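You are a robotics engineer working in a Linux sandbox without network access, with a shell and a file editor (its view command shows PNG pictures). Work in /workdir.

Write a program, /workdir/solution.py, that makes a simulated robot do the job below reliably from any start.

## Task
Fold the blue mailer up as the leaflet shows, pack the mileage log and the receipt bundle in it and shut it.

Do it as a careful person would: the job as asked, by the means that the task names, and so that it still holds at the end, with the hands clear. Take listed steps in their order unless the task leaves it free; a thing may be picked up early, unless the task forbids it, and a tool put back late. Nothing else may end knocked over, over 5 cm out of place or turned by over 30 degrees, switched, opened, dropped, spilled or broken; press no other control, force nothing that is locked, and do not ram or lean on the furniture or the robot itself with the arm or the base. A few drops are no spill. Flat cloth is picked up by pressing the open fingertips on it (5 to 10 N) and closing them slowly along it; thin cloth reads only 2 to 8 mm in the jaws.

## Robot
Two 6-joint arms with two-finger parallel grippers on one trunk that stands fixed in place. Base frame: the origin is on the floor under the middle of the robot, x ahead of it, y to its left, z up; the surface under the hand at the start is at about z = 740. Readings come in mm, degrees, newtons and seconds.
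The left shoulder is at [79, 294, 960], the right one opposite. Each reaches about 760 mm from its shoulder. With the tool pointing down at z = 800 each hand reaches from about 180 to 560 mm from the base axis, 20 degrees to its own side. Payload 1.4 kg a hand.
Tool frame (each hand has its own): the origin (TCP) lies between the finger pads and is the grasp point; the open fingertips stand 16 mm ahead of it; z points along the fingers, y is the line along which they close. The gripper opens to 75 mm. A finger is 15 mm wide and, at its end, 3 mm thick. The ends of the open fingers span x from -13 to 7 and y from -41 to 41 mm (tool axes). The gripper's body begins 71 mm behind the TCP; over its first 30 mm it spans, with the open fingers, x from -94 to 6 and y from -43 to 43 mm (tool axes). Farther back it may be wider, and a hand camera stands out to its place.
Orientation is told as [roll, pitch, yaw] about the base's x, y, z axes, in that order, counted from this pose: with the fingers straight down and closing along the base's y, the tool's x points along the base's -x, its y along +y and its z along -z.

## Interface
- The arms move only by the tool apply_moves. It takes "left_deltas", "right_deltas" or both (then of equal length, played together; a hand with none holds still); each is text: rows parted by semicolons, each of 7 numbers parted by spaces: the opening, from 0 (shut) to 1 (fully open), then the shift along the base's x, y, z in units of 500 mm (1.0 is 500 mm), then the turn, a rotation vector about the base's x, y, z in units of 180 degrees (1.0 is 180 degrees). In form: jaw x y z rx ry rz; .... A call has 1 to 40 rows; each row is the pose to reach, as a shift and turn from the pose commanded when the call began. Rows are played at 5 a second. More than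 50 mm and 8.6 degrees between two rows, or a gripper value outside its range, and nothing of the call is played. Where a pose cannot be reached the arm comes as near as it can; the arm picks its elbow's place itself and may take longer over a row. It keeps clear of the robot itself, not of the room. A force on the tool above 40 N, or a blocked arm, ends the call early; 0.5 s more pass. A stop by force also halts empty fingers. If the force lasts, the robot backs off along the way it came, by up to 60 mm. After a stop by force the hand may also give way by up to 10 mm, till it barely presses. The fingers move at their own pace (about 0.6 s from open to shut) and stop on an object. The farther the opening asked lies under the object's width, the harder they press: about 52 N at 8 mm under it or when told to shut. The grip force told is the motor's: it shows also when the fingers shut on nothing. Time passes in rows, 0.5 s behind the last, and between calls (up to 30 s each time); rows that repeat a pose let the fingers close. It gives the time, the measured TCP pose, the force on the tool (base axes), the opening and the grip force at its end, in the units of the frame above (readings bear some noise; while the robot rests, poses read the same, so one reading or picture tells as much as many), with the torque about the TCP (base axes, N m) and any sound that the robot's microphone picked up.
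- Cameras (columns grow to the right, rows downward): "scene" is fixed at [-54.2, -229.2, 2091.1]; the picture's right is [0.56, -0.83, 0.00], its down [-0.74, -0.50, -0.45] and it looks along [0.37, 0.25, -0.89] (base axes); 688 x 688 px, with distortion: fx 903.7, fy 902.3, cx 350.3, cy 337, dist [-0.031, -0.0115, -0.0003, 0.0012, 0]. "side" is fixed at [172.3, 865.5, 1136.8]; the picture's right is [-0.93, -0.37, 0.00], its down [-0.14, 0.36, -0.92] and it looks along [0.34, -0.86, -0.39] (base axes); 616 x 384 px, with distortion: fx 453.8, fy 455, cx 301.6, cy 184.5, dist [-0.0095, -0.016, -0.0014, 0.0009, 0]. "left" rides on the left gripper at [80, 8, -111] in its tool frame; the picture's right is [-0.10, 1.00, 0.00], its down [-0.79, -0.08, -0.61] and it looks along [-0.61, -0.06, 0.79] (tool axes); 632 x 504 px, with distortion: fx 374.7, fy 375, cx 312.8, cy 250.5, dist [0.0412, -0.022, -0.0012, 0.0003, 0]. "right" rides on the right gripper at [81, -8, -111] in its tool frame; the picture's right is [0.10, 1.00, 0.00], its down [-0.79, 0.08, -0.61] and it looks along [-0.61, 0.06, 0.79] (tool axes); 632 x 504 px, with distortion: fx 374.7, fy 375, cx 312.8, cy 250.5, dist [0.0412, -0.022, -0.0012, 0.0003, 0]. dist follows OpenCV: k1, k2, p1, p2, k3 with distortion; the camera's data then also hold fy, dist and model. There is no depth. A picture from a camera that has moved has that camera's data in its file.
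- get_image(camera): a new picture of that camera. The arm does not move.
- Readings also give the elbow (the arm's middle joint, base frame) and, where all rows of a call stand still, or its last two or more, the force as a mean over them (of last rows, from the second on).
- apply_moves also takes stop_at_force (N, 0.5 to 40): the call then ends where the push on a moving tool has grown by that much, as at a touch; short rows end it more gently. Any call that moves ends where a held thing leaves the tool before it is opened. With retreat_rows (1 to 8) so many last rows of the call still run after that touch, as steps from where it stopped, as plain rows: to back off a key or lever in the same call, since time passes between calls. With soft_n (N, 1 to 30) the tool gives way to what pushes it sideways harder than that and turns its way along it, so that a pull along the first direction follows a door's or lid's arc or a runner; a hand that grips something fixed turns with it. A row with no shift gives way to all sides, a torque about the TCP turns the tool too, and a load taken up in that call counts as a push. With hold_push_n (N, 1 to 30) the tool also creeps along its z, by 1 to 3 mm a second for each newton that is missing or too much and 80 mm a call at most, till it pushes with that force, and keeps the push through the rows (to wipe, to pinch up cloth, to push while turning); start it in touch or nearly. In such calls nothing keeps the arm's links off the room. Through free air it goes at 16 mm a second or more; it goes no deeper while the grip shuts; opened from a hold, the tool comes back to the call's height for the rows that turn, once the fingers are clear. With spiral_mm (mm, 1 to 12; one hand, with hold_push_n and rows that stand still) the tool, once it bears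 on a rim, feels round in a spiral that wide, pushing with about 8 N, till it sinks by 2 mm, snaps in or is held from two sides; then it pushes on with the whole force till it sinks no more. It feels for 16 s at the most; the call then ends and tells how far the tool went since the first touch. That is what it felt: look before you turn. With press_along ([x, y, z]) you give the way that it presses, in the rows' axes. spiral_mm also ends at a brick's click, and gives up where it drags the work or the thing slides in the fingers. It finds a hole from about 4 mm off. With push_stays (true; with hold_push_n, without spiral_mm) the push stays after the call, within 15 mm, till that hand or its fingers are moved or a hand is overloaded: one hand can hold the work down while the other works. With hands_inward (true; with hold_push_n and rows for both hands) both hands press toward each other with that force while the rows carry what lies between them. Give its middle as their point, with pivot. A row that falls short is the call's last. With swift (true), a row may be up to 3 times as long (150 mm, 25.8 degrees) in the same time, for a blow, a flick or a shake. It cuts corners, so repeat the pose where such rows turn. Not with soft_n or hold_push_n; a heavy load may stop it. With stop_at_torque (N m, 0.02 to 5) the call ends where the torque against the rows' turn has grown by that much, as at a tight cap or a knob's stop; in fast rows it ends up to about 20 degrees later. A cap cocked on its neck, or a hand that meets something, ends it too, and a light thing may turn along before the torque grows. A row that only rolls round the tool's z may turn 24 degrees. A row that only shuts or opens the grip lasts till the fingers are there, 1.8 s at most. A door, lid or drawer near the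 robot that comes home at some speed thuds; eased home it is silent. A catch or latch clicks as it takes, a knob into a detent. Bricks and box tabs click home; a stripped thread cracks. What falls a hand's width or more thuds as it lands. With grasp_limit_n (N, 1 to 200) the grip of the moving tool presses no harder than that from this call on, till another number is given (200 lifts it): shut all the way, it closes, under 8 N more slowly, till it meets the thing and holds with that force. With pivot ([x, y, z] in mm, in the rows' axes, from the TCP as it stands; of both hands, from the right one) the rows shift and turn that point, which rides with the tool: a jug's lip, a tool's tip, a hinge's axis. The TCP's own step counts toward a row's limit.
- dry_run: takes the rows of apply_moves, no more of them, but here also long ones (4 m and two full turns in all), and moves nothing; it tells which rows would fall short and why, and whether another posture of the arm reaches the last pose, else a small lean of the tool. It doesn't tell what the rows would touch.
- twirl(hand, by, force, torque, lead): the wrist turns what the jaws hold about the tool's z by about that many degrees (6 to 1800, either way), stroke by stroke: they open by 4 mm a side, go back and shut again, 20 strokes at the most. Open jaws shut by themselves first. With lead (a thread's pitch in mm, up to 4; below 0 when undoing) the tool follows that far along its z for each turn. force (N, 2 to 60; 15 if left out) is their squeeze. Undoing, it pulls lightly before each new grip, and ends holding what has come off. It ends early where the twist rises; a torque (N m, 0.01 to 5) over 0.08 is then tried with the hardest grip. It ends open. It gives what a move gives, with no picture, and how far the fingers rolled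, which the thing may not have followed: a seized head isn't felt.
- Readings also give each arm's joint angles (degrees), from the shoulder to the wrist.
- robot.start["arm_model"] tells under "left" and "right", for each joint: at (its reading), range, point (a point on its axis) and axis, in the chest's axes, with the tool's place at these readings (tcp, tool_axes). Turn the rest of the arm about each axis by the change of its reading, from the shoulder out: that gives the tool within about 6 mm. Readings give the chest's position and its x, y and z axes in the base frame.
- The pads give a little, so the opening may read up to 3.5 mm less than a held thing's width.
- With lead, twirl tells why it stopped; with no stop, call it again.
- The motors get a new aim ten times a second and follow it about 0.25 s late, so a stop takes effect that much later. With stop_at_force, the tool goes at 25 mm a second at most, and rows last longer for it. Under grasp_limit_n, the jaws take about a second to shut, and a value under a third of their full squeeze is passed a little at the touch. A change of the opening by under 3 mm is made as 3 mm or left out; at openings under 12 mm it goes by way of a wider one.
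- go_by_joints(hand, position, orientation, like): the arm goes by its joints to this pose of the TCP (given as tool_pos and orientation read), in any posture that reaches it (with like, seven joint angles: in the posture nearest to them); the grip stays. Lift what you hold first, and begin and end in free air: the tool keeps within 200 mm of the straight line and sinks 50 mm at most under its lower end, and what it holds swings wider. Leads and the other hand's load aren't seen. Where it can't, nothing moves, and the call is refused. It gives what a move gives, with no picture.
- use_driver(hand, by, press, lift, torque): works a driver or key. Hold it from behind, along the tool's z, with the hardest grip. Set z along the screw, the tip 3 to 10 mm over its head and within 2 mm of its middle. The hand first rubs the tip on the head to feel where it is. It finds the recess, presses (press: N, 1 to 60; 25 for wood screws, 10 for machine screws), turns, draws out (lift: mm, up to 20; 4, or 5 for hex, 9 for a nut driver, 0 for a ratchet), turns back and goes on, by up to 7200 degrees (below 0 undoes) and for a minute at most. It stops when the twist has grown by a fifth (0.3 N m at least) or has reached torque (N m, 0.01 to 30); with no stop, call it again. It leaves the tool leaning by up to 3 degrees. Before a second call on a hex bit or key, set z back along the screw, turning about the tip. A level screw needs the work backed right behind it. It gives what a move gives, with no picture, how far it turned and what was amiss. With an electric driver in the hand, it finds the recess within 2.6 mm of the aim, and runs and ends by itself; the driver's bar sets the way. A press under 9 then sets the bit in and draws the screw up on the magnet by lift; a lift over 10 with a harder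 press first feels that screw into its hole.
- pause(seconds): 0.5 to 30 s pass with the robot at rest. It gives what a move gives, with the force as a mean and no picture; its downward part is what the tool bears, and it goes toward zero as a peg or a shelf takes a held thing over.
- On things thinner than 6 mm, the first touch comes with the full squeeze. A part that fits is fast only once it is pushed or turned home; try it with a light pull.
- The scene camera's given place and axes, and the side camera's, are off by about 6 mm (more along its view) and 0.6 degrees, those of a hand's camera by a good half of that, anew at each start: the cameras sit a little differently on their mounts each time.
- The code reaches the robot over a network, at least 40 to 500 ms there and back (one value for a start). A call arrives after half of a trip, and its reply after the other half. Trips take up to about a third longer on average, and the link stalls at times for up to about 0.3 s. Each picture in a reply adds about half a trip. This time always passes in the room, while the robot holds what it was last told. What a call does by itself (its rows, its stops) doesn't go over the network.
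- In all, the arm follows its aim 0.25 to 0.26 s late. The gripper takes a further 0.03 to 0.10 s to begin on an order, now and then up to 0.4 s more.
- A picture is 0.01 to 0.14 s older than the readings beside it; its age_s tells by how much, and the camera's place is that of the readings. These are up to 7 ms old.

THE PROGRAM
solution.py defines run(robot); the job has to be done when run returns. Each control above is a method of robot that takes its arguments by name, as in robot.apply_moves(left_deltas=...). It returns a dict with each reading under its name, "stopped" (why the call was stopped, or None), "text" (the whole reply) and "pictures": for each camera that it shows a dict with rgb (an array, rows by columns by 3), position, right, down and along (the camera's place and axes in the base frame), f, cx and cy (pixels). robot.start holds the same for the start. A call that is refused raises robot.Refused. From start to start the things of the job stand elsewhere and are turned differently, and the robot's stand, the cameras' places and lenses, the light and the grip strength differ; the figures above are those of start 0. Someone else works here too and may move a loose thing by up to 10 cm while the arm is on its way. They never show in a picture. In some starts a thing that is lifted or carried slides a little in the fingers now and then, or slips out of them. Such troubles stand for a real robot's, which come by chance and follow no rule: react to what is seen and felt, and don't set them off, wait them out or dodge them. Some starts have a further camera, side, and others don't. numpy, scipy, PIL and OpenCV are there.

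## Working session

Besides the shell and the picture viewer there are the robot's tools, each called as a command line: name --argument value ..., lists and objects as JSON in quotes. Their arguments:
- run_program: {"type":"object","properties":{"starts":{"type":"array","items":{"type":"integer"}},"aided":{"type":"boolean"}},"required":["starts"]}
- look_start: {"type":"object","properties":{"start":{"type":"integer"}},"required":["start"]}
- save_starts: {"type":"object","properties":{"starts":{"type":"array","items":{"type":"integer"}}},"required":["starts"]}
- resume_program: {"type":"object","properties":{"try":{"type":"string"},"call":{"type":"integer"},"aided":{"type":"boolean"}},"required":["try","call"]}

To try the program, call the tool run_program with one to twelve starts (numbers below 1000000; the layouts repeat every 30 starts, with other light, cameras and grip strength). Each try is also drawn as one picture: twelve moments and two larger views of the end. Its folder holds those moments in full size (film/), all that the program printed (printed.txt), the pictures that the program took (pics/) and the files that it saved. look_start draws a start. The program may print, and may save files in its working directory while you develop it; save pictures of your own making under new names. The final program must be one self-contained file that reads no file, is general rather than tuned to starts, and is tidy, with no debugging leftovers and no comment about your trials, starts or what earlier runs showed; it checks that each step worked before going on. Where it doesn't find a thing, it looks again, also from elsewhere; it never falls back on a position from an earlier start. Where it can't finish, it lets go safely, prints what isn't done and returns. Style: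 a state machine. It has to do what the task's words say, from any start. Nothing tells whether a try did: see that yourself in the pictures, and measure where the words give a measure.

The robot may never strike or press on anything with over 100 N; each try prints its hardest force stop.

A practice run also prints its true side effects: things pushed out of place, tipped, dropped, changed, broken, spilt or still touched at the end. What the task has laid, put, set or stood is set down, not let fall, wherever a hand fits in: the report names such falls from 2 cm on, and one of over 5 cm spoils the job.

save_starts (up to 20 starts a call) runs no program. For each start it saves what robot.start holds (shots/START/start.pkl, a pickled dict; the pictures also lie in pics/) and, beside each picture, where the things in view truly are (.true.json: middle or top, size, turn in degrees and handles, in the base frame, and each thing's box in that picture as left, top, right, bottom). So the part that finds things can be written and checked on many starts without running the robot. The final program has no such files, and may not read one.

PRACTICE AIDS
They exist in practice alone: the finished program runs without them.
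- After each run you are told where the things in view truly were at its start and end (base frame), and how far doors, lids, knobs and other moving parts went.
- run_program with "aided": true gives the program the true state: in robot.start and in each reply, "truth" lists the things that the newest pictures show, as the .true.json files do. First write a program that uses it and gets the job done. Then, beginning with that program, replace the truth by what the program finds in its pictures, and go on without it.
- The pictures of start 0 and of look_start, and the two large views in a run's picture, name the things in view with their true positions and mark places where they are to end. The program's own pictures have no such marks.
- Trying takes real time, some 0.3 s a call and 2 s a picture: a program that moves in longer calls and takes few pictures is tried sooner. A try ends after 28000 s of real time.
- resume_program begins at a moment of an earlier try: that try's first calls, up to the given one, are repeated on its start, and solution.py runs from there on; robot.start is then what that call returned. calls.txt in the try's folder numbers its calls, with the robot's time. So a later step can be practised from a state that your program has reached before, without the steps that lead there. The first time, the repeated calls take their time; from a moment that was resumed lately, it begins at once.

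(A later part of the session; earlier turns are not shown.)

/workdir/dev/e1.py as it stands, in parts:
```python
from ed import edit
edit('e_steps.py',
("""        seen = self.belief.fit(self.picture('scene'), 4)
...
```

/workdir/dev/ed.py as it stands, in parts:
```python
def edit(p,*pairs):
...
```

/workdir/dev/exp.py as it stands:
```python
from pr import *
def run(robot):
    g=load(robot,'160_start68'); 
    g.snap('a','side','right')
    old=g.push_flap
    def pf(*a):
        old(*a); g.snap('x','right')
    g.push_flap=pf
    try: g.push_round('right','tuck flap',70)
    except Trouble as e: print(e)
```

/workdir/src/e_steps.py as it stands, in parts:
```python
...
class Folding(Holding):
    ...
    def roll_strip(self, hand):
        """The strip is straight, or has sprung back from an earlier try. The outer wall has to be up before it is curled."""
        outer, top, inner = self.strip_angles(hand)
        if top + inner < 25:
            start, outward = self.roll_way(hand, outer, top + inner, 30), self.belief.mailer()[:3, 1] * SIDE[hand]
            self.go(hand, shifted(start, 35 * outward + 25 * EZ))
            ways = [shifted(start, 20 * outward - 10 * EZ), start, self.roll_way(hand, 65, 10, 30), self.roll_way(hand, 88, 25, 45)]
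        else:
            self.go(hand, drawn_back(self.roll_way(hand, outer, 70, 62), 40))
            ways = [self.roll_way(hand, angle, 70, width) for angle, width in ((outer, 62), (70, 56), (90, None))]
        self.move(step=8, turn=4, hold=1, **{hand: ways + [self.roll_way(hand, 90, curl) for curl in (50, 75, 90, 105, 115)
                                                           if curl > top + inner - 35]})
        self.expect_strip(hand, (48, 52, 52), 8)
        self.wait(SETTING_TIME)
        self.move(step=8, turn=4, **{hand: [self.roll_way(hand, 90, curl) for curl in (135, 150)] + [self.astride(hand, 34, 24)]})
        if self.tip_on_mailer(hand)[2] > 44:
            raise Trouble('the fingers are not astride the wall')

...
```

```bash
cd /workdir/dev; python3 - <<'E'
from ed import edit
edit('e_steps.py',("if top + inner < 25:","if top + inner < 45:"))
E
python3 mk.py; cat allfake.sh; ./allfake.sh 3 8 14 23 2>&1 | tail -8; printf 'from dv import *\ndef run(robot):\n    Dev(robot).run()\n' > exp.py; cp -r ../src src_162
```

```text
#!/bin/bash
one(){ echo "$1: $(python3 fake.py $1 2>&1 | grep -v '^  \|^Traceback\|^cpu\| t=[0-9]' | uniq | tail -${T:-8} | cut -c1-130 | tr '\n' '|')"; }
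export -f one; echo ${@:-$(seq 0 29)} | tr ' ' '\n' | xargs -P2 -I{} bash -c 'one {}' | sort -n
3: LEAFLET lift_blank left -5|LEAFLET lift_blank left 0|LEAFLET lift_blank left 5|The mailer is folded, packed and shut.|
8: LEAFLET raise_strip right 0|LEAFLET raise_strip right -15|LEAFLET press_down right -15|LEAFLET press_down right -20|LEAFLET press_down right -25|LEAFLET press_down right -30|LEAFLET press_down right -35|The mailer is folded, packed and shut.|
14: LEAFLET press_down right -20|LEAFLET raise_strip right 0|LEAFLET raise_strip right -10|LEAFLET press_down right -15|LEAFLET press_down right -20|LEAFLET press_down right -25|LEAFLET press_down right -30|The mailer is folded, packed and shut.|
23: LEAFLET press_down right 0|LEAFLET press_down right -5|LEAFLET raise_strip right 5|LEAFLET press_down right 0|LEAFLET press_down right -5|LEAFLET press_down right -10|LEAFLET press_down right -15|The mailer is folded, packed and shut.|
```

run_program --starts '[68,72,74,83,84,85,86,87,88,89,90,91]' --aided true

```text
start 68: the program ran to its end; ended at 778 s after 373 calls; force stops 1, the hardest at 40 N; side effects: none; picture: runs/162_start68/film.png
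truly, at the start (base frame, mm): blue mailer middle [240.0, 17.0, 741.0], turned -102.0 degrees; mileage log middle [404.0, -377.0, 752.0], turned -123.0 degrees; blue mailer inside top [244.0, 16.0, 743.0], turned -102.0 degrees; receipt bundle middle [325.0, -316.0, 752.0], turned -132.0 degrees; blue mailer back wall middle [312.0, 1.0, 741.0], turned to -0.0 degrees (shut 90.0, open 0.0); blue mailer right back ear middle [289.0, -96.0, 741.0], turned to 0.0 degrees (shut 90.0, open 0.0); blue mailer right outer wall middle [216.0, -92.0, 741.0], turned to -0.0 degrees (shut 90.0, open 0.0); blue mailer lid middle [383.0, -14.0, 741.0], turned to -0.0 degrees (shut 90.0, open 0.0); blue mailer front wall middle [168.0, 33.0, 741.0], turned to 0.0 degrees (shut 90.0, open 0.0); blue mailer right wall top middle [210.0, -122.0, 741.0], turned to -0.0 degrees (shut 90.0, open 0.0); blue mailer left back ear middle [332.0, 99.0, 741.0], turned to 0.0 degrees (shut 90.0, open 0.0); blue mailer right lid wing middle [363.0, -104.0, 741.0], turned to 0.0 degrees (shut 90.0, open 0.0); blue mailer right front ear middle [148.0, -65.0, 741.0], turned to -0.0 degrees (shut 90.0, open 0.0); blue mailer left outer wall middle [264.0, 125.0, 741.0], turned to -0.0 degrees (shut 90.0, open 0.0); blue mailer right inner wall middle [203.0, -151.0, 741.0], turned to -0.0 degrees (shut 90.0, open 0.0); blue mailer left lid wing middle [403.0, 75.0, 741.0], turned to 0.0 degrees (shut 90.0, open 0.0)
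truly, at the end (base frame, mm): blue mailer middle [378.0, 135.0, 741.0], turned -79.0 degrees; mileage log middle [388.0, 138.0, 751.0], turned -80.0 degrees; receipt bundle middle [385.0, 137.0, 767.0], turned -79.0 degrees; records tray middle [364.0, -347.0, 745.0], turned -127.0 degrees; blue mailer left wall top middle [363.0, 214.0, 796.0], turned to 91.0 degrees (shut 90.0, open 0.0); blue mailer left outer wall middle [362.0, 217.0, 769.0], turned to 89.5 degrees (shut 90.0, open 0.0); blue mailer left inner wall middle [364.0, 210.0, 770.0], turned to 88.2 degrees (shut 90.0, open 0.0); blue mailer left lid wing middle [366.0, 205.0, 775.0], turned to 94.1 degrees (shut 90.0, open 0.0); blue mailer lid middle [378.0, 135.0, 794.0], turned to 91.5 degrees (shut 90.0, open 0.0); blue mailer front wall middle [332.0, 126.0, 769.0], turned to 89.1 degrees (shut 90.0, open 0.0); blue mailer tuck flap middle [335.0, 127.0, 768.0], turned to 88.0 degrees (shut 90.0, open 0.0); blue mailer back wall middle [423.0, 144.0, 769.0], turned to 91.4 degrees (shut 90.0, open 0.0); blue mailer right wall top middle [393.0, 56.0, 796.0], turned to 94.7 degrees (shut 90.0, open 0.0); blue mailer right lid wing middle [393.0, 64.0, 775.0], turned to 88.8 degrees (shut 90.0, open 0.0); blue mailer right inner wall middle [392.0, 60.0, 769.0], turned to 84.5 degrees (shut 90.0, open 0.0); blue mailer right front ear middle [367.0, 51.0, 768.0], turned to 89.4 degrees (shut 90.0, open 0.0)
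truly, parts that move: blue mailer back wall turns from 90 (shut) to 0 (open) degrees: -0 at the start, -0.6 to 153.3 on the way, 91.4 at the end; blue mailer right back ear turns from 90 (shut) to 0 (open) degrees: 0 at the start, -57.8 to 153.7 on the way, 89.4 at the end; blue mailer right outer wall turns from 90 (shut) to 0 (open) degrees: -0 at the start, -1.3 to 90.5 on the way, 89.5 at the end; blue mailer lid turns from 90 (shut) to 0 (open) degrees: -0 at the start, -4.1 to 91.5 on the way, 91.5 at the end; blue mailer front wall turns from 90 (shut) to 0 (open) degrees: 0 at the start, -1.2 to 103.6 on the way, 89.1 at the end; blue mailer right wall top turns from 90 (shut) to 0 (open) degrees: -0 at the start, -0 to 99.6 on the way, 94.7 at the end; blue mailer left back ear turns from 90 (shut) to 0 (open) degrees: 0 at the start, -57.8 to 155.6 on the way, 89.4 at the end; blue mailer right lid wing turns from 90 (shut) to 0 (open) degrees: 0 at the start, 0 to 147.7 on the way, 88.8 at the end

start 72: the program ran to its end; ended at 840 s after 354 calls; force stops 0; side effects: none; picture: runs/162_start72/film.png
truly, at the start (base frame, mm): blue mailer middle [392.0, 59.0, 741.0], turned -96.0 degrees; mileage log middle [505.0, -246.0, 752.0], turned 102.0 degrees; blue mailer inside top [396.0, 59.0, 743.0], turned -96.0 degrees; receipt bundle middle [605.0, -232.0, 752.0], turned 93.0 degrees; blue mailer left inner wall middle [411.0, 230.0, 741.0], turned to -0.0 degrees (shut 90.0, open 0.0); blue mailer left wall top middle [408.0, 200.0, 741.0], turned to -0.0 degrees (shut 90.0, open 0.0); blue mailer left front ear middle [331.0, 166.0, 741.0], turned to -0.0 degrees (shut 90.0, open 0.0); blue mailer left outer wall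 middle [405.0, 170.0, 741.0], turned to -0.0 degrees (shut 90.0, open 0.0); blue mailer left back ear middle [475.0, 150.0, 741.0], turned to 0.0 degrees (shut 90.0, open 0.0)
truly, at the end (base frame, mm): blue mailer middle [391.0, 140.0, 741.0], turned -80.0 degrees; mileage log middle [402.0, 139.0, 751.0], turned 98.0 degrees; blue mailer inside top [395.0, 140.0, 743.0], turned -80.0 degrees; receipt bundle middle [403.0, 137.0, 767.0], turned 101.0 degrees; blue mailer left wall top middle [378.0, 219.0, 796.0], turned to 94.5 degrees (shut 90.0, open 0.0); blue mailer left front ear middle [351.0, 214.0, 768.0], turned to 89.4 degrees (shut 90.0, open 0.0); blue mailer left outer wall middle [377.0, 222.0, 769.0], turned to 89.5 degrees (shut 90.0, open 0.0); blue mailer left inner wall middle [379.0, 215.0, 769.0], turned to 84.7 degrees (shut 90.0, open 0.0); blue mailer left lid wing middle [381.0, 210.0, 775.0], turned to 90.9 degrees (shut 90.0, open 0.0); blue mailer left back ear middle [403.0, 223.0, 767.0], turned to 89.4 degrees (shut 90.0, open 0.0); blue mailer lid middle [392.0, 140.0, 794.0], turned to 91.5 degrees (shut 90.0, open 0.0); blue mailer front wall middle [345.0, 132.0, 769.0], turned to 89.1 degrees (shut 90.0, open 0.0); blue mailer tuck flap middle [348.0, 132.0, 768.0], turned to 88.0 degrees (shut 90.0, open 0.0); blue mailer back wall middle [437.0, 147.0, 769.0], turned to 91.4 degrees (shut 90.0, open 0.0); records tray middle [555.0, -239.0, 745.0], turned 98.0 degrees; blue mailer right wall top middle [405.0, 60.0, 796.0], turned to 94.8 degrees (shut 90.0, open 0.0)
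truly, parts that move: blue mailer left inner wall turns from 90 (shut) to 0 (open) degrees: -0 at the start, -0 to 110.8 on the way, 84.7 at the end; blue mailer left wall top turns from 90 (shut) to 0 (open) degrees: -0 at the start, -1.3 to 99 on the way, 94.5 at the end; blue mailer left front ear turns from 90 (shut) to 0 (open) degrees: -0 at the start, -0 to 158.8 on the way, 89.4 at the end; blue mailer left outer wall turns from 90 (shut) to 0 (open) degrees: -0 at the start, -3 to 90.5 on the way, 89.5 at the end; blue mailer left back ear turns from 90 (shut) to 0 (open) degrees: 0 at the start, -68.1 to 157.7 on the way, 89.4 at the end; blue mailer right inner wall turns from 90 (shut) to 0 (open) degrees: -0 at the start, -0 to 110.4 on the way, 84.5 at the end; blue mailer right wall top turns from 90 (shut) to 0 (open) degrees: -0 at the start, -0 to 99.2 on the way, 94.8 at the end; blue mailer front wall turns from 90 (shut) to 0 (open) degrees: 0 at the start, 0 to 99.4 on the way, 89.1 at the end

start 74: the program ran to its end; ended at 651 s after 315 calls; force stops 0; side effects: none; picture: runs/162_start74/film.png
truly, at the start (base frame, mm): blue mailer middle [242.0, 129.0, 741.0], turned -105.0 degrees; mileage log middle [301.0, -246.0, 752.0], turned 58.0 degrees; blue mailer inside top [246.0, 128.0, 743.0], turned -105.0 degrees; receipt bundle middle [381.0, -306.0, 752.0], turned 49.0 degrees; records tray middle [341.0, -276.0, 745.0], turned 54.0 degrees; blue mailer back wall middle [314.0, 110.0, 741.0], turned to -0.0 degrees (shut 90.0, open 0.0); blue mailer right back ear middle [286.0, 14.0, 741.0], turned to 0.0 degrees (shut 90.0, open 0.0); blue mailer right outer wall middle [214.0, 22.0, 741.0], turned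 to -0.0 degrees (shut 90.0, open 0.0); blue mailer right wall top middle [206.0, -8.0, 741.0], turned to -0.0 degrees (shut 90.0, open 0.0); blue mailer front wall middle [171.0, 148.0, 741.0], turned to 0.0 degrees (shut 90.0, open 0.0); blue mailer right front ear middle [146.0, 51.0, 741.0], turned to -0.0 degrees (shut 90.0, open 0.0); blue mailer right lid wing middle [360.0, 3.0, 741.0], turned to 0.0 degrees (shut 90.0, open 0.0); blue mailer lid middle [384.0, 92.0, 741.0], turned to -0.0 degrees (shut 90.0, open 0.0); blue mailer right inner wall middle [198.0, -37.0, 741.0], turned to -0.0 degrees (shut 90.0, open 0.0); blue mailer left back ear middle [338.0, 208.0, 741.0], turned to 0.0 degrees (shut 90.0, open 0.0); blue mailer left outer wall middle [270.0, 237.0, 741.0], turned to -0.0 degrees (shut 90.0, open 0.0)
truly, at the end (base frame, mm): blue mailer middle [347.0, 141.0, 742.0], turned -88.0 degrees; mileage log middle [358.0, 140.0, 751.0], turned 93.0 degrees; blue mailer inside top [351.0, 142.0, 743.0], turned -88.0 degrees; receipt bundle middle [352.0, 143.0, 767.0], turned 92.0 degrees; blue mailer left lid wing middle [394.0, 235.0, 841.0], turned to -0.7 degrees (shut 90.0, open 0.0); blue mailer left wall top middle [345.0, 222.0, 796.0], turned to 91.5 degrees (shut 90.0, open 0.0); records tray middle [341.0, -276.0, 745.0], turned 54.0 degrees; blue mailer left outer wall middle [345.0, 225.0, 769.0], turned to 89.5 degrees (shut 90.0, open 0.0); blue mailer left inner wall middle [345.0, 218.0, 770.0], turned to 87.7 degrees (shut 90.0, open 0.0); blue mailer tuck flap middle [400.0, 143.0, 910.0], turned to -0.3 degrees (shut 90.0, open 0.0); blue mailer lid middle [397.0, 143.0, 841.0], turned to -1.5 degrees (shut 90.0, open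 0.0); blue mailer front wall middle [301.0, 140.0, 769.0], turned to 89.2 degrees (shut 90.0, open 0.0); blue mailer back wall middle [394.0, 143.0, 769.0], turned to 89.0 degrees (shut 90.0, open 0.0); blue mailer right wall top middle [350.0, 61.0, 796.0], turned to 95.0 degrees (shut 90.0, open 0.0); blue mailer right inner wall middle [350.0, 65.0, 769.0], turned to 84.3 degrees (shut 90.0, open 0.0); blue mailer right front ear middle [323.0, 60.0, 768.0], turned to 89.4 degrees (shut 90.0, open 0.0)
truly, parts that move: blue mailer back wall turns from 90 (shut) to 0 (open) degrees: -0 at the start, -0.6 to 153.9 on the way, 89 at the end; blue mailer right back ear turns from 90 (shut) to 0 (open) degrees: 0 at the start, -57.9 to 155.5 on the way, 89.4 at the end; blue mailer right outer wall turns from 90 (shut) to 0 (open) degrees: -0 at the start, -2.3 to 90.4 on the way, 89.5 at the end; blue mailer right wall top turns from 90 (shut) to 0 (open) degrees: -0 at the start, -0 to 99.2 on the way, 95 at the end; blue mailer front wall turns from 90 (shut) to 0 (open) degrees: 0 at the start, 0 to 103.3 on the way, 89.2 at the end; blue mailer right front ear turns from 90 (shut) to 0 (open) degrees: -0 at the start, -0 to 155.5 on the way, 89.4 at the end; blue mailer right lid wing turns from 90 (shut) to 0 (open) degrees: 0 at the start, 0 to 0 on the way, -0 at the end; blue mailer lid turns from 90 (shut) to 0 (open) degrees: -0 at the start, -4.7 to 0.5 on the way, -1.5 at the end

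start 83: the program ran to its end; ended at 925 s after 439 calls; force stops 0; side effects: none; picture: runs/162_start83/film.png
truly, at the start (base frame, mm): blue mailer middle [269.0, 270.0, 741.0], turned -63.0 degrees; mileage log middle [300.0, -77.0, 752.0], turned 20.0 degrees; blue mailer inside top [273.0, 272.0, 743.0], turned -63.0 degrees; receipt bundle middle [327.0, -173.0, 752.0], turned 11.0 degrees; records tray middle [314.0, -125.0, 745.0], turned 16.0 degrees; blue mailer back wall middle [335.0, 304.0, 741.0], turned to -0.0 degrees (shut 90.0, open 0.0); blue mailer right inner wall middle [349.0, 117.0, 741.0], turned to -0.0 degrees (shut 90.0, open 0.0); blue mailer right front ear middle [251.0, 148.0, 741.0], turned to -0.0 degrees (shut 90.0, open 0.0); blue mailer front wall middle [204.0, 236.0, 741.0], turned to 0.0 degrees (shut 90.0, open 0.0); blue mailer right wall top middle [335.0, 144.0, 741.0], turned to -0.0 degrees (shut 90.0, open 0.0); blue mailer right back ear middle [380.0, 215.0, 741.0], turned to 0.0 degrees (shut 90.0, open 0.0); blue mailer right outer wall middle [321.0, 171.0, 741.0], turned to -0.0 degrees (shut 90.0, open 0.0); blue mailer left back ear middle [287.0, 392.0, 741.0], turned to 0.0 degrees (shut 90.0, open 0.0); blue mailer left outer wall middle [218.0, 368.0, 741.0], turned to -0.0 degrees (shut 90.0, open 0.0); blue mailer lid middle [399.0, 337.0, 741.0], turned to -0.0 degrees (shut 90.0, open 0.0); blue mailer left front ear middle [159.0, 325.0, 741.0], turned to -0.0 degrees (shut 90.0, open 0.0)
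truly, at the end (base frame, mm): blue mailer middle [363.0, 138.0, 741.0], turned -89.0 degrees; mileage log middle [370.0, 136.0, 751.0], turned 92.0 degrees; blue mailer inside top [367.0, 138.0, 743.0], turned -89.0 degrees; receipt bundle middle [370.0, 135.0, 767.0], turned 92.0 degrees; blue mailer left lid wing middle [407.0, 231.0, 841.0], turned to 0.2 degrees (shut 90.0, open 0.0); blue mailer left wall top middle [361.0, 218.0, 796.0], turned to 94.7 degrees (shut 90.0, open 0.0); blue mailer left outer wall middle [361.0, 221.0, 769.0], turned to 89.5 degrees (shut 90.0, open 0.0); blue mailer left inner wall middle [361.0, 214.0, 769.0], turned to 84.6 degrees (shut 90.0, open 0.0); blue mailer tuck flap middle [392.0, 138.0, 903.0], turned to 43.7 degrees (shut 90.0, open 0.0); blue mailer lid middle [409.0, 139.0, 841.0], turned to 0.2 degrees (shut 90.0, open 0.0); blue mailer front wall middle [316.0, 137.0, 769.0], turned to 89.6 degrees (shut 90.0, open 0.0); blue mailer back wall middle [409.0, 139.0, 769.0], turned to 90.1 degrees (shut 90.0, open 0.0); records tray middle [314.0, -125.0, 745.0], turned 16.0 degrees; mailer leaflet middle [629.0, 324.0, 873.0], turned -81.0 degrees; blue mailer right lid wing middle [391.0, 65.0, 841.0], turned to 86.9 degrees (shut 90.0, open 0.0); blue mailer right wall top middle [364.0, 58.0, 796.0], turned to 94.7 degrees (shut 90.0, open 0.0)
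truly, parts that move: blue mailer back wall turns from 90 (shut) to 0 (open) degrees: -0 at the start, -0.5 to 155 on the way, 90.1 at the end; blue mailer right inner wall turns from 90 (shut) to 0 (open) degrees: -0 at the start, -0.1 to 109.6 on the way, 84.5 at the end; blue mailer right front ear turns from 90 (shut) to 0 (open) degrees: -0 at the start, -0 to 153.4 on the way, 89.4 at the end; blue mailer front wall turns from 90 (shut) to 0 (open) degrees: 0 at the start, 0 to 102 on the way, 89.6 at the end; blue mailer right wall top turns from 90 (shut) to 0 (open) degrees: -0 at the start, -0 to 99 on the way, 94.7 at the end; blue mailer right back ear turns from 90 (shut) to 0 (open) degrees: 0 at the start, -59.6 to 155.5 on the way, 89.4 at the end; blue mailer right outer wall turns from 90 (shut) to 0 (open) degrees: -0 at the start, -1.2 to 90.1 on the way, 89.5 at the end; blue mailer left back ear turns from 90 (shut) to 0 (open) degrees: 0 at the start, -59.6 to 151.2 on the way, 89.4 at the end

start 84: the program ran to its end; ended at 1128 s after 507 calls; force stops 0; side effects: none; picture: runs/162_start84/film.png
truly, at the start (base frame, mm): blue mailer middle [250.0, 293.0, 741.0], turned -90.0 degrees; mileage log middle [322.0, -94.0, 752.0], turned 3.0 degrees; blue mailer inside top [254.0, 293.0, 743.0], turned -90.0 degrees; receipt bundle middle [320.0, -194.0, 752.0], turned -6.0 degrees; blue mailer right inner wall middle [250.0, 121.0, 741.0], turned to -0.0 degrees (shut 90.0, open 0.0); blue mailer right wall top middle [250.0, 151.0, 741.0], turned to -0.0 degrees (shut 90.0, open 0.0); records tray middle [321.0, -144.0, 745.0], turned -1.0 degrees; blue mailer right outer wall middle [250.0, 182.0, 741.0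], turned to -0.0 degrees (shut 90.0, open 0.0); blue mailer front wall middle [176.0, 293.0, 741.0], turned to 0.0 degrees (shut 90.0, open 0.0); blue mailer back wall middle [324.0, 293.0, 741.0], turned to -0.0 degrees (shut 90.0, open 0.0); blue mailer right back ear middle [322.0, 193.0, 741.0], turned to 0.0 degrees (shut 90.0, open 0.0); blue mailer left outer wall middle [250.0, 404.0, 741.0], turned to -0.0 degrees (shut 90.0, open 0.0); blue mailer left front ear middle [177.0, 393.0, 741.0], turned to -0.0 degrees (shut 90.0, open 0.0); blue mailer left back ear middle [322.0, 393.0, 741.0], turned to 0.0 degrees (shut 90.0, open 0.0); blue mailer right front ear middle [177.0, 193.0, 741.0], turned to -0.0 degrees (shut 90.0, open 0.0); blue mailer left wall top middle [250.0, 435.0, 741.0], turned to -0.0 degrees (shut 90.0, open 0.0)
truly, at the end (base frame, mm): blue mailer middle [351.0, 136.0, 741.0], turned -88.0 degrees; mileage log middle [364.0, 131.0, 751.0], turned 92.0 degrees; blue mailer inside top [355.0, 136.0, 743.0], turned -88.0 degrees; receipt bundle middle [357.0, 132.0, 767.0], turned 94.0 degrees; blue mailer left lid wing middle [393.0, 229.0, 841.0], turned to 0.0 degrees (shut 90.0, open 0.0); blue mailer left wall top middle [348.0, 216.0, 796.0], turned to 92.6 degrees (shut 90.0, open 0.0); blue mailer left outer wall middle [348.0, 219.0, 769.0], turned to 89.5 degrees (shut 90.0, open 0.0); blue mailer left inner wall middle [348.0, 212.0, 770.0], turned to 86.6 degrees (shut 90.0, open 0.0); blue mailer tuck flap middle [380.0, 137.0, 903.0], turned to 43.1 degrees (shut 90.0, open 0.0); blue mailer lid middle [397.0, 138.0, 841.0], turned to 0.2 degrees (shut 90.0, open 0.0); blue mailer front wall middle [304.0, 134.0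, 769.0], turned to 89.6 degrees (shut 90.0, open 0.0); records tray middle [321.0, -144.0, 745.0], turned -1.0 degrees; blue mailer back wall middle [397.0, 138.0, 769.0], turned to 90.2 degrees (shut 90.0, open 0.0); blue mailer right lid wing middle [380.0, 66.0, 841.0], turned to 92.6 degrees (shut 90.0, open 0.0); blue mailer right wall top middle [354.0, 55.0, 796.0], turned to 94.7 degrees (shut 90.0, open 0.0); blue mailer right inner wall middle [354.0, 59.0, 769.0], turned to 84.5 degrees (shut 90.0, open 0.0)
truly, parts that move: blue mailer right inner wall turns from 90 (shut) to 0 (open) degrees: -0 at the start, -0 to 111.2 on the way, 84.5 at the end; blue mailer right wall top turns from 90 (shut) to 0 (open) degrees: -0 at the start, -0 to 98.9 on the way, 94.7 at the end; blue mailer right outer wall turns from 90 (shut) to 0 (open) degrees: -0 at the start, -0.5 to 90.3 on the way, 89.5 at the end; blue mailer front wall turns from 90 (shut) to 0 (open) degrees: 0 at the start, 0 to 99.5 on the way, 89.6 at the end; blue mailer back wall turns from 90 (shut) to 0 (open) degrees: -0 at the start, -0.4 to 158.2 on the way, 90.2 at the end; blue mailer right back ear turns from 90 (shut) to 0 (open) degrees: 0 at the start, -70 to 153.4 on the way, 89.4 at the end; blue mailer left outer wall turns from 90 (shut) to 0 (open) degrees: -0 at the start, -4.2 to 90.4 on the way, 89.5 at the end; blue mailer left front ear turns from 90 (shut) to 0 (open) degrees: -0 at the start, -0 to 159.5 on the way, 89.4 at the end

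start 85: the program ran to its end; ended at 968 s after 448 calls; force stops 0; side effects: none; picture: runs/162_start85/film.png
truly, at the start (base frame, mm): blue mailer middle [244.0, 129.0, 741.0], turned -89.0 degrees; mileage log middle [391.0, -274.0, 752.0], turned 5.0 degrees; blue mailer inside top [248.0, 129.0, 743.0], turned -89.0 degrees; receipt bundle middle [393.0, -374.0, 752.0], turned -4.0 degrees; blue mailer right back ear middle [318.0, 30.0, 741.0], turned to 0.0 degrees (shut 90.0, open 0.0); blue mailer right outer wall middle [246.0, 18.0, 741.0], turned to -0.0 degrees (shut 90.0, open 0.0); blue mailer right wall top middle [247.0, -13.0, 741.0], turned to -0.0 degrees (shut 90.0, open 0.0); blue mailer back wall middle [318.0, 130.0, 741.0], turned to -0.0 degrees (shut 90.0, open 0.0); blue mailer right inner wall middle [247.0, -43.0, 741.0], turned to -0.0 degrees (shut 90.0, open 0.0); blue mailer right lid wing middle [392.0, 40.0, 741.0], turned to 0.0 degrees (shut 90.0, open 0.0); blue mailer front wall middle [171.0, 127.0, 741.0], turned to 0.0 degrees (shut 90.0, open 0.0); blue mailer lid middle [391.0, 131.0, 741.0], turned to -0.0 degrees (shut 90.0, open 0.0); blue mailer left back ear middle [315.0, 230.0, 741.0], turned to 0.0 degrees (shut 90.0, open 0.0); blue mailer left outer wall middle [242.0, 240.0, 741.0], turned to -0.0 degrees (shut 90.0, open 0.0); blue mailer tuck flap middle [459.0, 133.0, 741.0], turned to -0.0 degrees (shut 90.0, open 0.0); blue mailer left lid wing middle [389.0, 223.0, 741.0], turned to 0.0 degrees (shut 90.0, open 0.0)
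truly, at the end (base frame, mm): blue mailer middle [360.0, 137.0, 741.0], turned -89.0 degrees; mileage log middle [371.0, 135.0, 751.0], turned 94.0 degrees; blue mailer inside top [364.0, 137.0, 743.0], turned -89.0 degrees; receipt bundle middle [370.0, 137.0, 767.0], turned 92.0 degrees; blue mailer left lid wing middle [405.0, 229.0, 841.0], turned to 0.0 degrees (shut 90.0, open 0.0); records tray middle [392.0, -324.0, 745.0], turned 1.0 degrees; blue mailer left wall top middle [360.0, 217.0, 796.0], turned to 94.7 degrees (shut 90.0, open 0.0); blue mailer left outer wall middle [360.0, 221.0, 769.0], turned to 89.5 degrees (shut 90.0, open 0.0); blue mailer left inner wall middle [360.0, 214.0, 769.0], turned to 84.5 degrees (shut 90.0, open 0.0); blue mailer tuck flap middle [389.0, 138.0, 903.0], turned to 44.8 degrees (shut 90.0, open 0.0); blue mailer lid middle [406.0, 138.0, 841.0], turned to 0.1 degrees (shut 90.0, open 0.0); blue mailer front wall middle [314.0, 137.0, 769.0], turned to 89.6 degrees (shut 90.0, open 0.0); blue mailer back wall middle [407.0, 138.0, 769.0], turned to 90.2 degrees (shut 90.0, open 0.0); blue mailer right lid wing middle [388.0, 66.0, 841.0], turned to 90.3 degrees (shut 90.0, open 0.0); blue mailer right wall top middle [361.0, 57.0, 796.0], turned to 94.7 degrees (shut 90.0, open 0.0); blue mailer right inner wall middle [361.0, 61.0, 769.0], turned to 84.5 degrees (shut 90.0, open 0.0)
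truly, parts that move: blue mailer right back ear turns from 90 (shut) to 0 (open) degrees: 0 at the start, -60.1 to 155.3 on the way, 89.4 at the end; blue mailer right outer wall turns from 90 (shut) to 0 (open) degrees: -0 at the start, -1.9 to 90.1 on the way, 89.5 at the end; blue mailer right wall top turns from 90 (shut) to 0 (open) degrees: -0 at the start, -0 to 98.7 on the way, 94.7 at the end; blue mailer back wall turns from 90 (shut) to 0 (open) degrees: -0 at the start, -0.4 to 154.1 on the way, 90.2 at the end; blue mailer right inner wall turns from 90 (shut) to 0 (open) degrees: -0 at the start, -0.3 to 110.8 on the way, 84.5 at the end; blue mailer right lid wing turns from 90 (shut) to 0 (open) degrees: 0 at the start, -0.1 to 156 on the way, 90.3 at the end; blue mailer front wall turns from 90 (shut) to 0 (open) degrees: 0 at the start, 0 to 101.5 on the way, 89.6 at the end; blue mailer lid turns from 90 (shut) to 0 (open) degrees: -0 at the start, -2.5 to 1 on the way, 0.1 at the end

start 86: the program ran to its end; ended at 1128 s after 486 calls; force stops 0; side effects: none; picture: runs/162_start86/film.png
truly, at the start (base frame, mm): blue mailer middle [305.0, 40.0, 741.0], turned -84.0 degrees; mileage log middle [389.0, -369.0, 752.0], turned -180.0 degrees; blue mailer inside top [309.0, 41.0, 743.0], turned -84.0 degrees; receipt bundle middle [396.0, -269.0, 752.0], turned 171.0 degrees; blue mailer front wall middle [232.0, 32.0, 741.0], turned to 0.0 degrees (shut 90.0, open 0.0); blue mailer left front ear middle [222.0, 132.0, 741.0], turned to -0.0 degrees (shut 90.0, open 0.0); blue mailer left outer wall middle [293.0, 150.0, 741.0], turned to -0.0 degrees (shut 90.0, open 0.0); blue mailer back wall middle [379.0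, 48.0, 741.0], turned to -0.0 degrees (shut 90.0, open 0.0); blue mailer right front ear middle [244.0, -67.0, 741.0], turned to -0.0 degrees (shut 90.0, open 0.0); blue mailer left wall top middle [290.0, 181.0, 741.0], turned to -0.0 degrees (shut 90.0, open 0.0); blue mailer right outer wall middle [317.0, -70.0, 741.0], turned to -0.0 degrees (shut 90.0, open 0.0); blue mailer left back ear middle [366.0, 147.0, 741.0], turned to 0.0 degrees (shut 90.0, open 0.0); blue mailer right back ear middle [388.0, -51.0, 741.0], turned to 0.0 degrees (shut 90.0, open 0.0); blue mailer left inner wall middle [286.0, 211.0, 741.0], turned to -0.0 degrees (shut 90.0, open 0.0); blue mailer right wall top middle [320.0, -101.0, 741.0], turned to -0.0 degrees (shut 90.0, open 0.0); blue mailer lid middle [450.0, 56.0, 741.0], turned to -0.0 degrees (shut 90.0, open 0.0)
truly, at the end (base frame, mm): blue mailer middle [357.0, 137.0, 741.0], turned -87.0 degrees; mileage log middle [368.0, 134.0, 751.0], turned -86.0 degrees; receipt bundle middle [361.0, 136.0, 767.0], turned -84.0 degrees; blue mailer left lid wing middle [399.0, 231.0, 841.0], turned to 0.1 degrees (shut 90.0, open 0.0); records tray middle [392.0, -324.0, 745.0], turned 176.0 degrees; blue mailer left wall top middle [354.0, 217.0, 796.0], turned to 94.6 degrees (shut 90.0, open 0.0); blue mailer left outer wall middle [353.0, 220.0, 769.0], turned to 89.5 degrees (shut 90.0, open 0.0); blue mailer left inner wall middle [354.0, 213.0, 769.0], turned to 84.6 degrees (shut 90.0, open 0.0); blue mailer tuck flap middle [387.0, 138.0, 904.0], turned to 41.5 degrees (shut 90.0, open 0.0); blue mailer lid middle [404.0, 139.0, 841.0], turned to 0.1 degrees (shut 90.0, open 0.0); blue mailer front wall middle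 [311.0, 135.0, 769.0], turned to 89.7 degrees (shut 90.0, open 0.0); blue mailer back wall middle [404.0, 139.0, 769.0], turned to 90.1 degrees (shut 90.0, open 0.0); blue mailer right lid wing middle [387.0, 66.0, 841.0], turned to 90.2 degrees (shut 90.0, open 0.0); blue mailer right wall top middle [361.0, 57.0, 796.0], turned to 94.7 degrees (shut 90.0, open 0.0); blue mailer right inner wall middle [361.0, 61.0, 769.0], turned to 84.5 degrees (shut 90.0, open 0.0); blue mailer right front ear middle [334.0, 56.0, 768.0], turned to 89.4 degrees (shut 90.0, open 0.0)
truly, parts that move: blue mailer front wall turns from 90 (shut) to 0 (open) degrees: 0 at the start, -1.3 to 105 on the way, 89.7 at the end; blue mailer left front ear turns from 90 (shut) to 0 (open) degrees: -0 at the start, -0 to 160 on the way, 89.4 at the end; blue mailer left outer wall turns from 90 (shut) to 0 (open) degrees: -0 at the start, -3 to 90.5 on the way, 89.5 at the end; blue mailer back wall turns from 90 (shut) to 0 (open) degrees: -0 at the start, -0.7 to 153 on the way, 90.1 at the end; blue mailer right front ear turns from 90 (shut) to 0 (open) degrees: -0 at the start, -0 to 156.9 on the way, 89.4 at the end; blue mailer left wall top turns from 90 (shut) to 0 (open) degrees: -0 at the start, -0.2 to 99.1 on the way, 94.6 at the end; blue mailer right outer wall turns from 90 (shut) to 0 (open) degrees: -0 at the start, -1.3 to 90.4 on the way, 89.5 at the end; blue mailer left back ear turns from 90 (shut) to 0 (open) degrees: 0 at the start, -57 to 155.6 on the way, 89.4 at the end

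start 87: the program ran to its end; ended at 907 s after 442 calls; force stops 0; side effects: none; picture: runs/162_start87/film.png
truly, at the start (base frame, mm): blue mailer middle [377.0, 93.0, 741.0], turned -98.0 degrees; mileage log middle [536.0, -284.0, 752.0], turned -127.0 degrees; blue mailer inside top [381.0, 93.0, 743.0], turned -98.0 degrees; receipt bundle middle [461.0, -219.0, 752.0], turned -136.0 degrees; blue mailer left inner wall middle [400.0, 264.0, 741.0], turned to -0.0 degrees (shut 90.0, open 0.0); blue mailer left wall top middle [396.0, 234.0, 741.0], turned to -0.0 degrees (shut 90.0, open 0.0); blue mailer left front ear middle [319.0, 202.0, 741.0], turned to -0.0 degrees (shut 90.0, open 0.0); blue mailer left outer wall middle [392.0, 203.0, 741.0], turned to -0.0 degrees (shut 90.0, open 0.0); blue mailer left back ear middle [462.0, 183.0, 741.0], turned to 0.0 degrees (shut 90.0, open 0.0); records tray middle [499.0, -251.0, 745.0], turned -131.0 degrees; blue mailer front wall middle [304.0, 103.0, 741.0], turned to 0.0 degrees (shut 90.0, open 0.0)
truly, at the end (base frame, mm): blue mailer middle [355.0, 127.0, 741.0], turned -91.0 degrees; mileage log middle [363.0, 122.0, 751.0], turned -88.0 degrees; blue mailer inside top [359.0, 127.0, 743.0], turned -91.0 degrees; receipt bundle middle [361.0, 125.0, 767.0], turned -91.0 degrees; blue mailer left lid wing middle [403.0, 217.0, 841.0], turned to -0.1 degrees (shut 90.0, open 0.0); blue mailer left wall top middle [357.0, 207.0, 796.0], turned to 90.9 degrees (shut 90.0, open 0.0); blue mailer left outer wall middle [357.0, 210.0, 769.0], turned to 89.5 degrees (shut 90.0, open 0.0); blue mailer left inner wall middle [357.0, 203.0, 770.0], turned to 88.3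 degrees (shut 90.0, open 0.0); blue mailer tuck flap middle [382.0, 126.0, 902.0], turned to 47.1 degrees (shut 90.0, open 0.0); blue mailer lid middle [401.0, 126.0, 841.0], turned to 0.7 degrees (shut 90.0, open 0.0); blue mailer front wall middle [309.0, 128.0, 769.0], turned to 89.6 degrees (shut 90.0, open 0.0); records tray middle [499.0, -251.0, 745.0], turned -131.0 degrees; blue mailer back wall middle [402.0, 126.0, 769.0], turned to 90.3 degrees (shut 90.0, open 0.0); blue mailer right lid wing middle [380.0, 55.0, 841.0], turned to 92.1 degrees (shut 90.0, open 0.0); blue mailer right wall top middle [354.0, 47.0, 796.0], turned to 94.5 degrees (shut 90.0, open 0.0); blue mailer right inner wall middle [354.0, 50.0, 769.0], turned to 84.7 degrees (shut 90.0, open 0.0)
truly, parts that move: blue mailer left inner wall turns from 90 (shut) to 0 (open) degrees: -0 at the start, -0.3 to 111.3 on the way, 88.3 at the end; blue mailer left wall top turns from 90 (shut) to 0 (open) degrees: -0 at the start, -1.8 to 99.3 on the way, 90.9 at the end; blue mailer left front ear turns from 90 (shut) to 0 (open) degrees: -0 at the start, -0 to 156.8 on the way, 89.4 at the end; blue mailer left outer wall turns from 90 (shut) to 0 (open) degrees: -0 at the start, -3.8 to 90.5 on the way, 89.5 at the end; blue mailer left back ear turns from 90 (shut) to 0 (open) degrees: 0 at the start, -38.3 to 154.3 on the way, 89.4 at the end; blue mailer front wall turns from 90 (shut) to 0 (open) degrees: 0 at the start, -1.6 to 103.8 on the way, 89.6 at the end; blue mailer left lid wing turns from 90 (shut) to 0 (open) degrees: 0 at the start, -1 to 2.7 on the way, -0.1 at the end; blue mailer right inner wall turns from 90 (shut) to 0 (open) degrees: -0 at the start, -0 to 110.3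 on the way, 84.7 at the end

start 88: the program ran to its end; ended at 925 s after 443 calls; force stops 0; side effects: none; picture: runs/162_start88/film.png
truly, at the start (base frame, mm): blue mailer middle [360.0, 185.0, 741.0], turned -76.0 degrees; mileage log middle [507.0, -163.0, 752.0], turned 8.0 degrees; blue mailer inside top [363.0, 186.0, 743.0], turned -76.0 degrees; receipt bundle middle [514.0, -263.0, 752.0], turned -1.0 degrees; blue mailer right front ear middle [314.0, 70.0, 741.0], turned to -0.0 degrees (shut 90.0, open 0.0); blue mailer front wall middle [288.0, 167.0, 741.0], turned to 0.0 degrees (shut 90.0, open 0.0); blue mailer right outer wall middle [387.0, 77.0, 741.0], turned to -0.0 degrees (shut 90.0, open 0.0); blue mailer right wall top middle [394.0, 47.0, 741.0], turned to -0.0 degrees (shut 90.0, open 0.0); blue mailer right inner wall middle [401.0, 18.0, 741.0], turned to -0.0 degrees (shut 90.0, open 0.0); blue mailer right back ear middle [454.0, 105.0, 741.0], turned to 0.0 degrees (shut 90.0, open 0.0); blue mailer back wall middle [431.0, 203.0, 741.0], turned to -0.0 degrees (shut 90.0, open 0.0); blue mailer left front ear middle [265.0, 264.0, 741.0], turned to -0.0 degrees (shut 90.0, open 0.0); blue mailer left outer wall middle [332.0, 292.0, 741.0], turned to -0.0 degrees (shut 90.0, open 0.0); blue mailer left wall top middle [325.0, 322.0, 741.0], turned to -0.0 degrees (shut 90.0, open 0.0); blue mailer left back ear middle [405.0, 299.0, 741.0], turned to 0.0 degrees (shut 90.0, open 0.0); blue mailer right lid wing middle [524.0, 131.0, 741.0], turned to 0.0 degrees (shut 90.0, open 0.0)
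truly, at the end (base frame, mm): blue mailer middle [346.0, 139.0, 741.0], turned -88.0 degrees; mileage log middle [357.0, 135.0, 751.0], turned 93.0 degrees; blue mailer inside top [350.0, 140.0, 743.0], turned -88.0 degrees; receipt bundle middle [351.0, 135.0, 767.0], turned 92.0 degrees; blue mailer left lid wing middle [390.0, 233.0, 841.0], turned to 0.2 degrees (shut 90.0, open 0.0); blue mailer left wall top middle [344.0, 220.0, 796.0], turned to 94.2 degrees (shut 90.0, open 0.0); blue mailer left outer wall middle [344.0, 223.0, 769.0], turned to 89.5 degrees (shut 90.0, open 0.0); blue mailer left inner wall middle [344.0, 216.0, 769.0], turned to 85.0 degrees (shut 90.0, open 0.0); blue mailer tuck flap middle [374.0, 140.0, 901.0], turned to 51.1 degrees (shut 90.0, open 0.0); blue mailer lid middle [393.0, 141.0, 841.0], turned to 0.2 degrees (shut 90.0, open 0.0); blue mailer front wall middle [300.0, 138.0, 769.0], turned to 89.6 degrees (shut 90.0, open 0.0); blue mailer back wall middle [393.0, 141.0, 769.0], turned to 90.2 degrees (shut 90.0, open 0.0); records tray middle [511.0, -213.0, 745.0], turned 4.0 degrees; blue mailer right lid wing middle [375.0, 69.0, 841.0], turned to 91.9 degrees (shut 90.0, open 0.0); blue mailer right wall top middle [349.0, 59.0, 796.0], turned to 93.5 degrees (shut 90.0, open 0.0); blue mailer right inner wall middle [349.0, 63.0, 769.0], turned to 85.8 degrees (shut 90.0, open 0.0)
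truly, parts that move: blue mailer right front ear turns from 90 (shut) to 0 (open) degrees: -0 at the start, -0 to 158.1 on the way, 89.4 at the end; blue mailer front wall turns from 90 (shut) to 0 (open) degrees: 0 at the start, 0 to 102.3 on the way, 89.6 at the end; blue mailer right outer wall turns from 90 (shut) to 0 (open) degrees: -0 at the start, -1.2 to 90.4 on the way, 89.5 at the end; blue mailer right wall top turns from 90 (shut) to 0 (open) degrees: -0 at the start, -0 to 99.2 on the way, 93.5 at the end; blue mailer right inner wall turns from 90 (shut) to 0 (open) degrees: -0 at the start, -0.5 to 109.8 on the way, 85.8 at the end; blue mailer right back ear turns from 90 (shut) to 0 (open) degrees: 0 at the start, -56.7 to 149.6 on the way, 89.4 at the end; blue mailer back wall turns from 90 (shut) to 0 (open) degrees: -0 at the start, -0.2 to 154.5 on the way, 90.2 at the end; blue mailer left front ear turns from 90 (shut) to 0 (open) degrees: -0 at the start, -0 to 157.1 on the way, 89.4 at the end

start 89: the program ran to its end; ended at 852 s after 380 calls; force stops 0; side effects: none; picture: runs/162_start89/film.png
truly, at the start (base frame, mm): blue mailer middle [325.0, 24.0, 741.0], turned -96.0 degrees; mileage log middle [409.0, -328.0, 752.0], turned -48.0 degrees; blue mailer inside top [329.0, 23.0, 743.0], turned -96.0 degrees; receipt bundle middle [331.0, -390.0, 752.0], turned -57.0 degrees; blue mailer front wall middle [251.0, 32.0, 741.0], turned to 0.0 degrees (shut 90.0, open 0.0); blue mailer right front ear middle [242.0, -68.0, 741.0], turned to -0.0 degrees (shut 90.0, open 0.0); blue mailer right outer wall middle [312.0, -87.0, 741.0], turned to -0.0 degrees (shut 90.0, open 0.0); blue mailer left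 front ear middle [264.0, 131.0, 741.0], turned to -0.0 degrees (shut 90.0, open 0.0); blue mailer right wall top middle [309.0, -117.0, 741.0], turned to -0.0 degrees (shut 90.0, open 0.0); blue mailer back wall middle [398.0, 15.0, 741.0], turned to -0.0 degrees (shut 90.0, open 0.0); blue mailer left outer wall middle [337.0, 134.0, 741.0], turned to -0.0 degrees (shut 90.0, open 0.0); blue mailer right back ear middle [386.0, -84.0, 741.0], turned to 0.0 degrees (shut 90.0, open 0.0); blue mailer right inner wall middle [306.0, -147.0, 741.0], turned to -0.0 degrees (shut 90.0, open 0.0); records tray middle [370.0, -359.0, 745.0], turned -52.0 degrees; blue mailer left wall top middle [340.0, 165.0, 741.0], turned to -0.0 degrees (shut 90.0, open 0.0); blue mailer left back ear middle [408.0, 115.0, 741.0], turned to 0.0 degrees (shut 90.0, open 0.0)
truly, at the end (base frame, mm): blue mailer middle [407.0, 142.0, 741.0], turned -80.0 degrees; mileage log middle [417.0, 143.0, 751.0], turned 98.0 degrees; receipt bundle middle [410.0, 142.0, 767.0], turned 97.0 degrees; records tray middle [370.0, -359.0, 745.0], turned -52.0 degrees; blue mailer left wall top middle [393.0, 221.0, 796.0], turned to 94.0 degrees (shut 90.0, open 0.0); blue mailer left outer wall middle [393.0, 224.0, 769.0], turned to 89.5 degrees (shut 90.0, open 0.0); blue mailer left inner wall middle [394.0, 217.0, 769.0], turned to 85.3 degrees (shut 90.0, open 0.0); blue mailer left lid wing middle [396.0, 214.0, 775.0], turned to 88.9 degrees (shut 90.0, open 0.0); blue mailer lid middle [407.0, 142.0, 794.0], turned to 91.5 degrees (shut 90.0, open 0.0); blue mailer front wall middle [361.0, 134.0, 769.0], turned to 89.1 degrees (shut 90.0, open 0.0); blue mailer tuck flap middle [364.0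, 135.0, 768.0], turned to 88.0 degrees (shut 90.0, open 0.0); blue mailer back wall middle [452.0, 150.0, 769.0], turned to 91.4 degrees (shut 90.0, open 0.0); blue mailer right wall top middle [421.0, 63.0, 796.0], turned to 94.7 degrees (shut 90.0, open 0.0); blue mailer right lid wing middle [421.0, 72.0, 775.0], turned to 91.7 degrees (shut 90.0, open 0.0); blue mailer right front ear middle [394.0, 59.0, 768.0], turned to 89.4 degrees (shut 90.0, open 0.0); blue mailer right inner wall middle [420.0, 67.0, 769.0], turned to 84.5 degrees (shut 90.0, open 0.0)
truly, parts that move: blue mailer front wall turns from 90 (shut) to 0 (open) degrees: 0 at the start, 0 to 97.9 on the way, 89.1 at the end; blue mailer right front ear turns from 90 (shut) to 0 (open) degrees: -0 at the start, -0 to 160.6 on the way, 89.4 at the end; blue mailer right outer wall turns from 90 (shut) to 0 (open) degrees: -0 at the start, -0.5 to 90.5 on the way, 89.5 at the end; blue mailer left front ear turns from 90 (shut) to 0 (open) degrees: -0 at the start, -0 to 159.9 on the way, 89.4 at the end; blue mailer right wall top turns from 90 (shut) to 0 (open) degrees: -0 at the start, -0 to 99 on the way, 94.7 at the end; blue mailer back wall turns from 90 (shut) to 0 (open) degrees: -0 at the start, -0.5 to 161.9 on the way, 91.4 at the end; blue mailer left outer wall turns from 90 (shut) to 0 (open) degrees: -0 at the start, -3.5 to 90.5 on the way, 89.5 at the end; blue mailer right back ear turns from 90 (shut) to 0 (open) degrees: 0 at the start, -78.9 to 157.9 on the way, 89.4 at the end

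start 90: the program ran to its end; ended at 747 s after 363 calls; force stops 0; side effects: none; picture: runs/162_start90/film.png
truly, at the start (base frame, mm): blue mailer middle [359.0, 214.0, 741.0], turned -68.0 degrees; mileage log middle [499.0, -200.0, 752.0], turned -160.0 degrees; blue mailer inside top [362.0, 215.0, 743.0], turned -68.0 degrees; receipt bundle middle [471.0, -104.0, 752.0], turned -169.0 degrees; blue mailer left outer wall middle [316.0, 316.0, 741.0], turned to -0.0 degrees (shut 90.0, open 0.0); blue mailer front wall middle [291.0, 186.0, 741.0], turned to 0.0 degrees (shut 90.0, open 0.0); blue mailer left front ear middle [254.0, 278.0, 741.0], turned to -0.0 degrees (shut 90.0, open 0.0); blue mailer back wall middle [427.0, 242.0, 741.0], turned to -0.0 degrees (shut 90.0, open 0.0); blue mailer left back ear middle [388.0, 333.0, 741.0], turned to 0.0 degrees (shut 90.0, open 0.0); blue mailer left wall top middle [305.0, 345.0, 741.0], turned to -0.0 degrees (shut 90.0, open 0.0); blue mailer left inner wall middle [293.0, 372.0, 741.0], turned to -0.0 degrees (shut 90.0, open 0.0); blue mailer left lid wing middle [459.0, 354.0, 741.0], turned to 0.0 degrees (shut 90.0, open 0.0); blue mailer lid middle [494.0, 269.0, 741.0], turned to -0.0 degrees (shut 90.0, open 0.0); blue mailer right outer wall middle [401.0, 111.0, 741.0], turned to -0.0 degrees (shut 90.0, open 0.0); blue mailer right front ear middle [330.0, 94.0, 741.0], turned to -0.0 degrees (shut 90.0, open 0.0); blue mailer right back ear middle [464.0, 149.0, 741.0], turned to 0.0 degrees (shut 90.0, open 0.0)
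truly, at the end (base frame, mm): blue mailer middle [396.0, 135.0, 741.0], turned -81.0 degrees; mileage log middle [407.0, 133.0, 751.0], turned -80.0 degrees; blue mailer inside top [400.0, 135.0, 743.0], turned -81.0 degrees; receipt bundle middle [400.0, 133.0, 767.0], turned -81.0 degrees; blue mailer left wall top middle [383.0, 214.0, 796.0], turned to 94.7 degrees (shut 90.0, open 0.0); blue mailer left front ear middle [357.0, 209.0, 768.0], turned to 89.4 degrees (shut 90.0, open 0.0); blue mailer left outer wall middle [383.0, 217.0, 769.0], turned to 89.5 degrees (shut 90.0, open 0.0); blue mailer left inner wall middle [384.0, 210.0, 769.0], turned to 84.5 degrees (shut 90.0, open 0.0); blue mailer left lid wing middle [386.0, 204.0, 775.0], turned to 95.3 degrees (shut 90.0, open 0.0); blue mailer left back ear middle [409.0, 218.0, 767.0], turned to 89.4 degrees (shut 90.0, open 0.0); blue mailer lid middle [397.0, 135.0, 794.0], turned to 91.5 degrees (shut 90.0, open 0.0); blue mailer front wall middle [350.0, 127.0, 769.0], turned to 89.1 degrees (shut 90.0, open 0.0); blue mailer tuck flap middle [353.0, 127.0, 768.0], turned to 88.0 degrees (shut 90.0, open 0.0); blue mailer back wall middle [442.0, 142.0, 769.0], turned to 91.4 degrees (shut 90.0, open 0.0); records tray middle [485.0, -152.0, 745.0], turned -164.0 degrees; blue mailer right wall top middle [410.0, 56.0, 796.0], turned to 94.1 degrees (shut 90.0, open 0.0)
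truly, parts that move: blue mailer left outer wall turns from 90 (shut) to 0 (open) degrees: -0 at the start, -3.4 to 90.4 on the way, 89.5 at the end; blue mailer front wall turns from 90 (shut) to 0 (open) degrees: 0 at the start, 0 to 100.2 on the way, 89.1 at the end; blue mailer left front ear turns from 90 (shut) to 0 (open) degrees: -0 at the start, -0 to 159 on the way, 89.4 at the end; blue mailer back wall turns from 90 (shut) to 0 (open) degrees: -0 at the start, -0.3 to 153.9 on the way, 91.4 at the end; blue mailer left back ear turns from 90 (shut) to 0 (open) degrees: 0 at the start, -54.9 to 149.2 on the way, 89.4 at the end; blue mailer left wall top turns from 90 (shut) to 0 (open) degrees: -0 at the start, -1 to 99.1 on the way, 94.7 at the end; blue mailer left inner wall turns from 90 (shut) to 0 (open) degrees: -0 at the start, -0 to 110.8 on the way, 84.5 at the end; blue mailer left lid wing turns from 90 (shut) to 0 (open) degrees: 0 at the start, -0.9 to 161.8 on the way, 95.3 at the end

start 91: the program ran to its end; ended at 804 s after 346 calls; force stops 1, the hardest at 40 N; side effects: none; picture: runs/162_start91/film.png
truly, at the start (base frame, mm): blue mailer middle [263.0, 173.0, 741.0], turned -101.0 degrees; mileage log middle [350.0, -213.0, 752.0], turned -119.0 degrees; blue mailer inside top [267.0, 173.0, 743.0], turned -101.0 degrees; receipt bundle middle [266.0, -159.0, 752.0], turned -128.0 degrees; blue mailer back wall middle [336.0, 159.0, 741.0], turned to -0.0 degrees (shut 90.0, open 0.0); blue mailer left back ear middle [354.0, 257.0, 741.0], turned to 0.0 degrees (shut 90.0, open 0.0); blue mailer lid middle [407.0, 145.0, 741.0], turned to -0.0 degrees (shut 90.0, open 0.0); blue mailer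 left lid wing middle [425.0, 235.0, 741.0], turned to 0.0 degrees (shut 90.0, open 0.0); blue mailer left outer wall middle [285.0, 282.0, 741.0], turned to -0.0 degrees (shut 90.0, open 0.0); blue mailer left wall top middle [291.0, 313.0, 741.0], turned to -0.0 degrees (shut 90.0, open 0.0); blue mailer right back ear middle [315.0, 61.0, 741.0], turned to 0.0 degrees (shut 90.0, open 0.0); blue mailer left inner wall middle [297.0, 342.0, 741.0], turned to -0.0 degrees (shut 90.0, open 0.0); blue mailer front wall middle [191.0, 188.0, 741.0], turned to 0.0 degrees (shut 90.0, open 0.0); blue mailer left front ear middle [212.0, 286.0, 741.0], turned to -0.0 degrees (shut 90.0, open 0.0); blue mailer tuck flap middle [474.0, 131.0, 741.0], turned to -0.0 degrees (shut 90.0, open 0.0); blue mailer right lid wing middle [389.0, 55.0, 741.0], turned to 0.0 degrees (shut 90.0, open 0.0)
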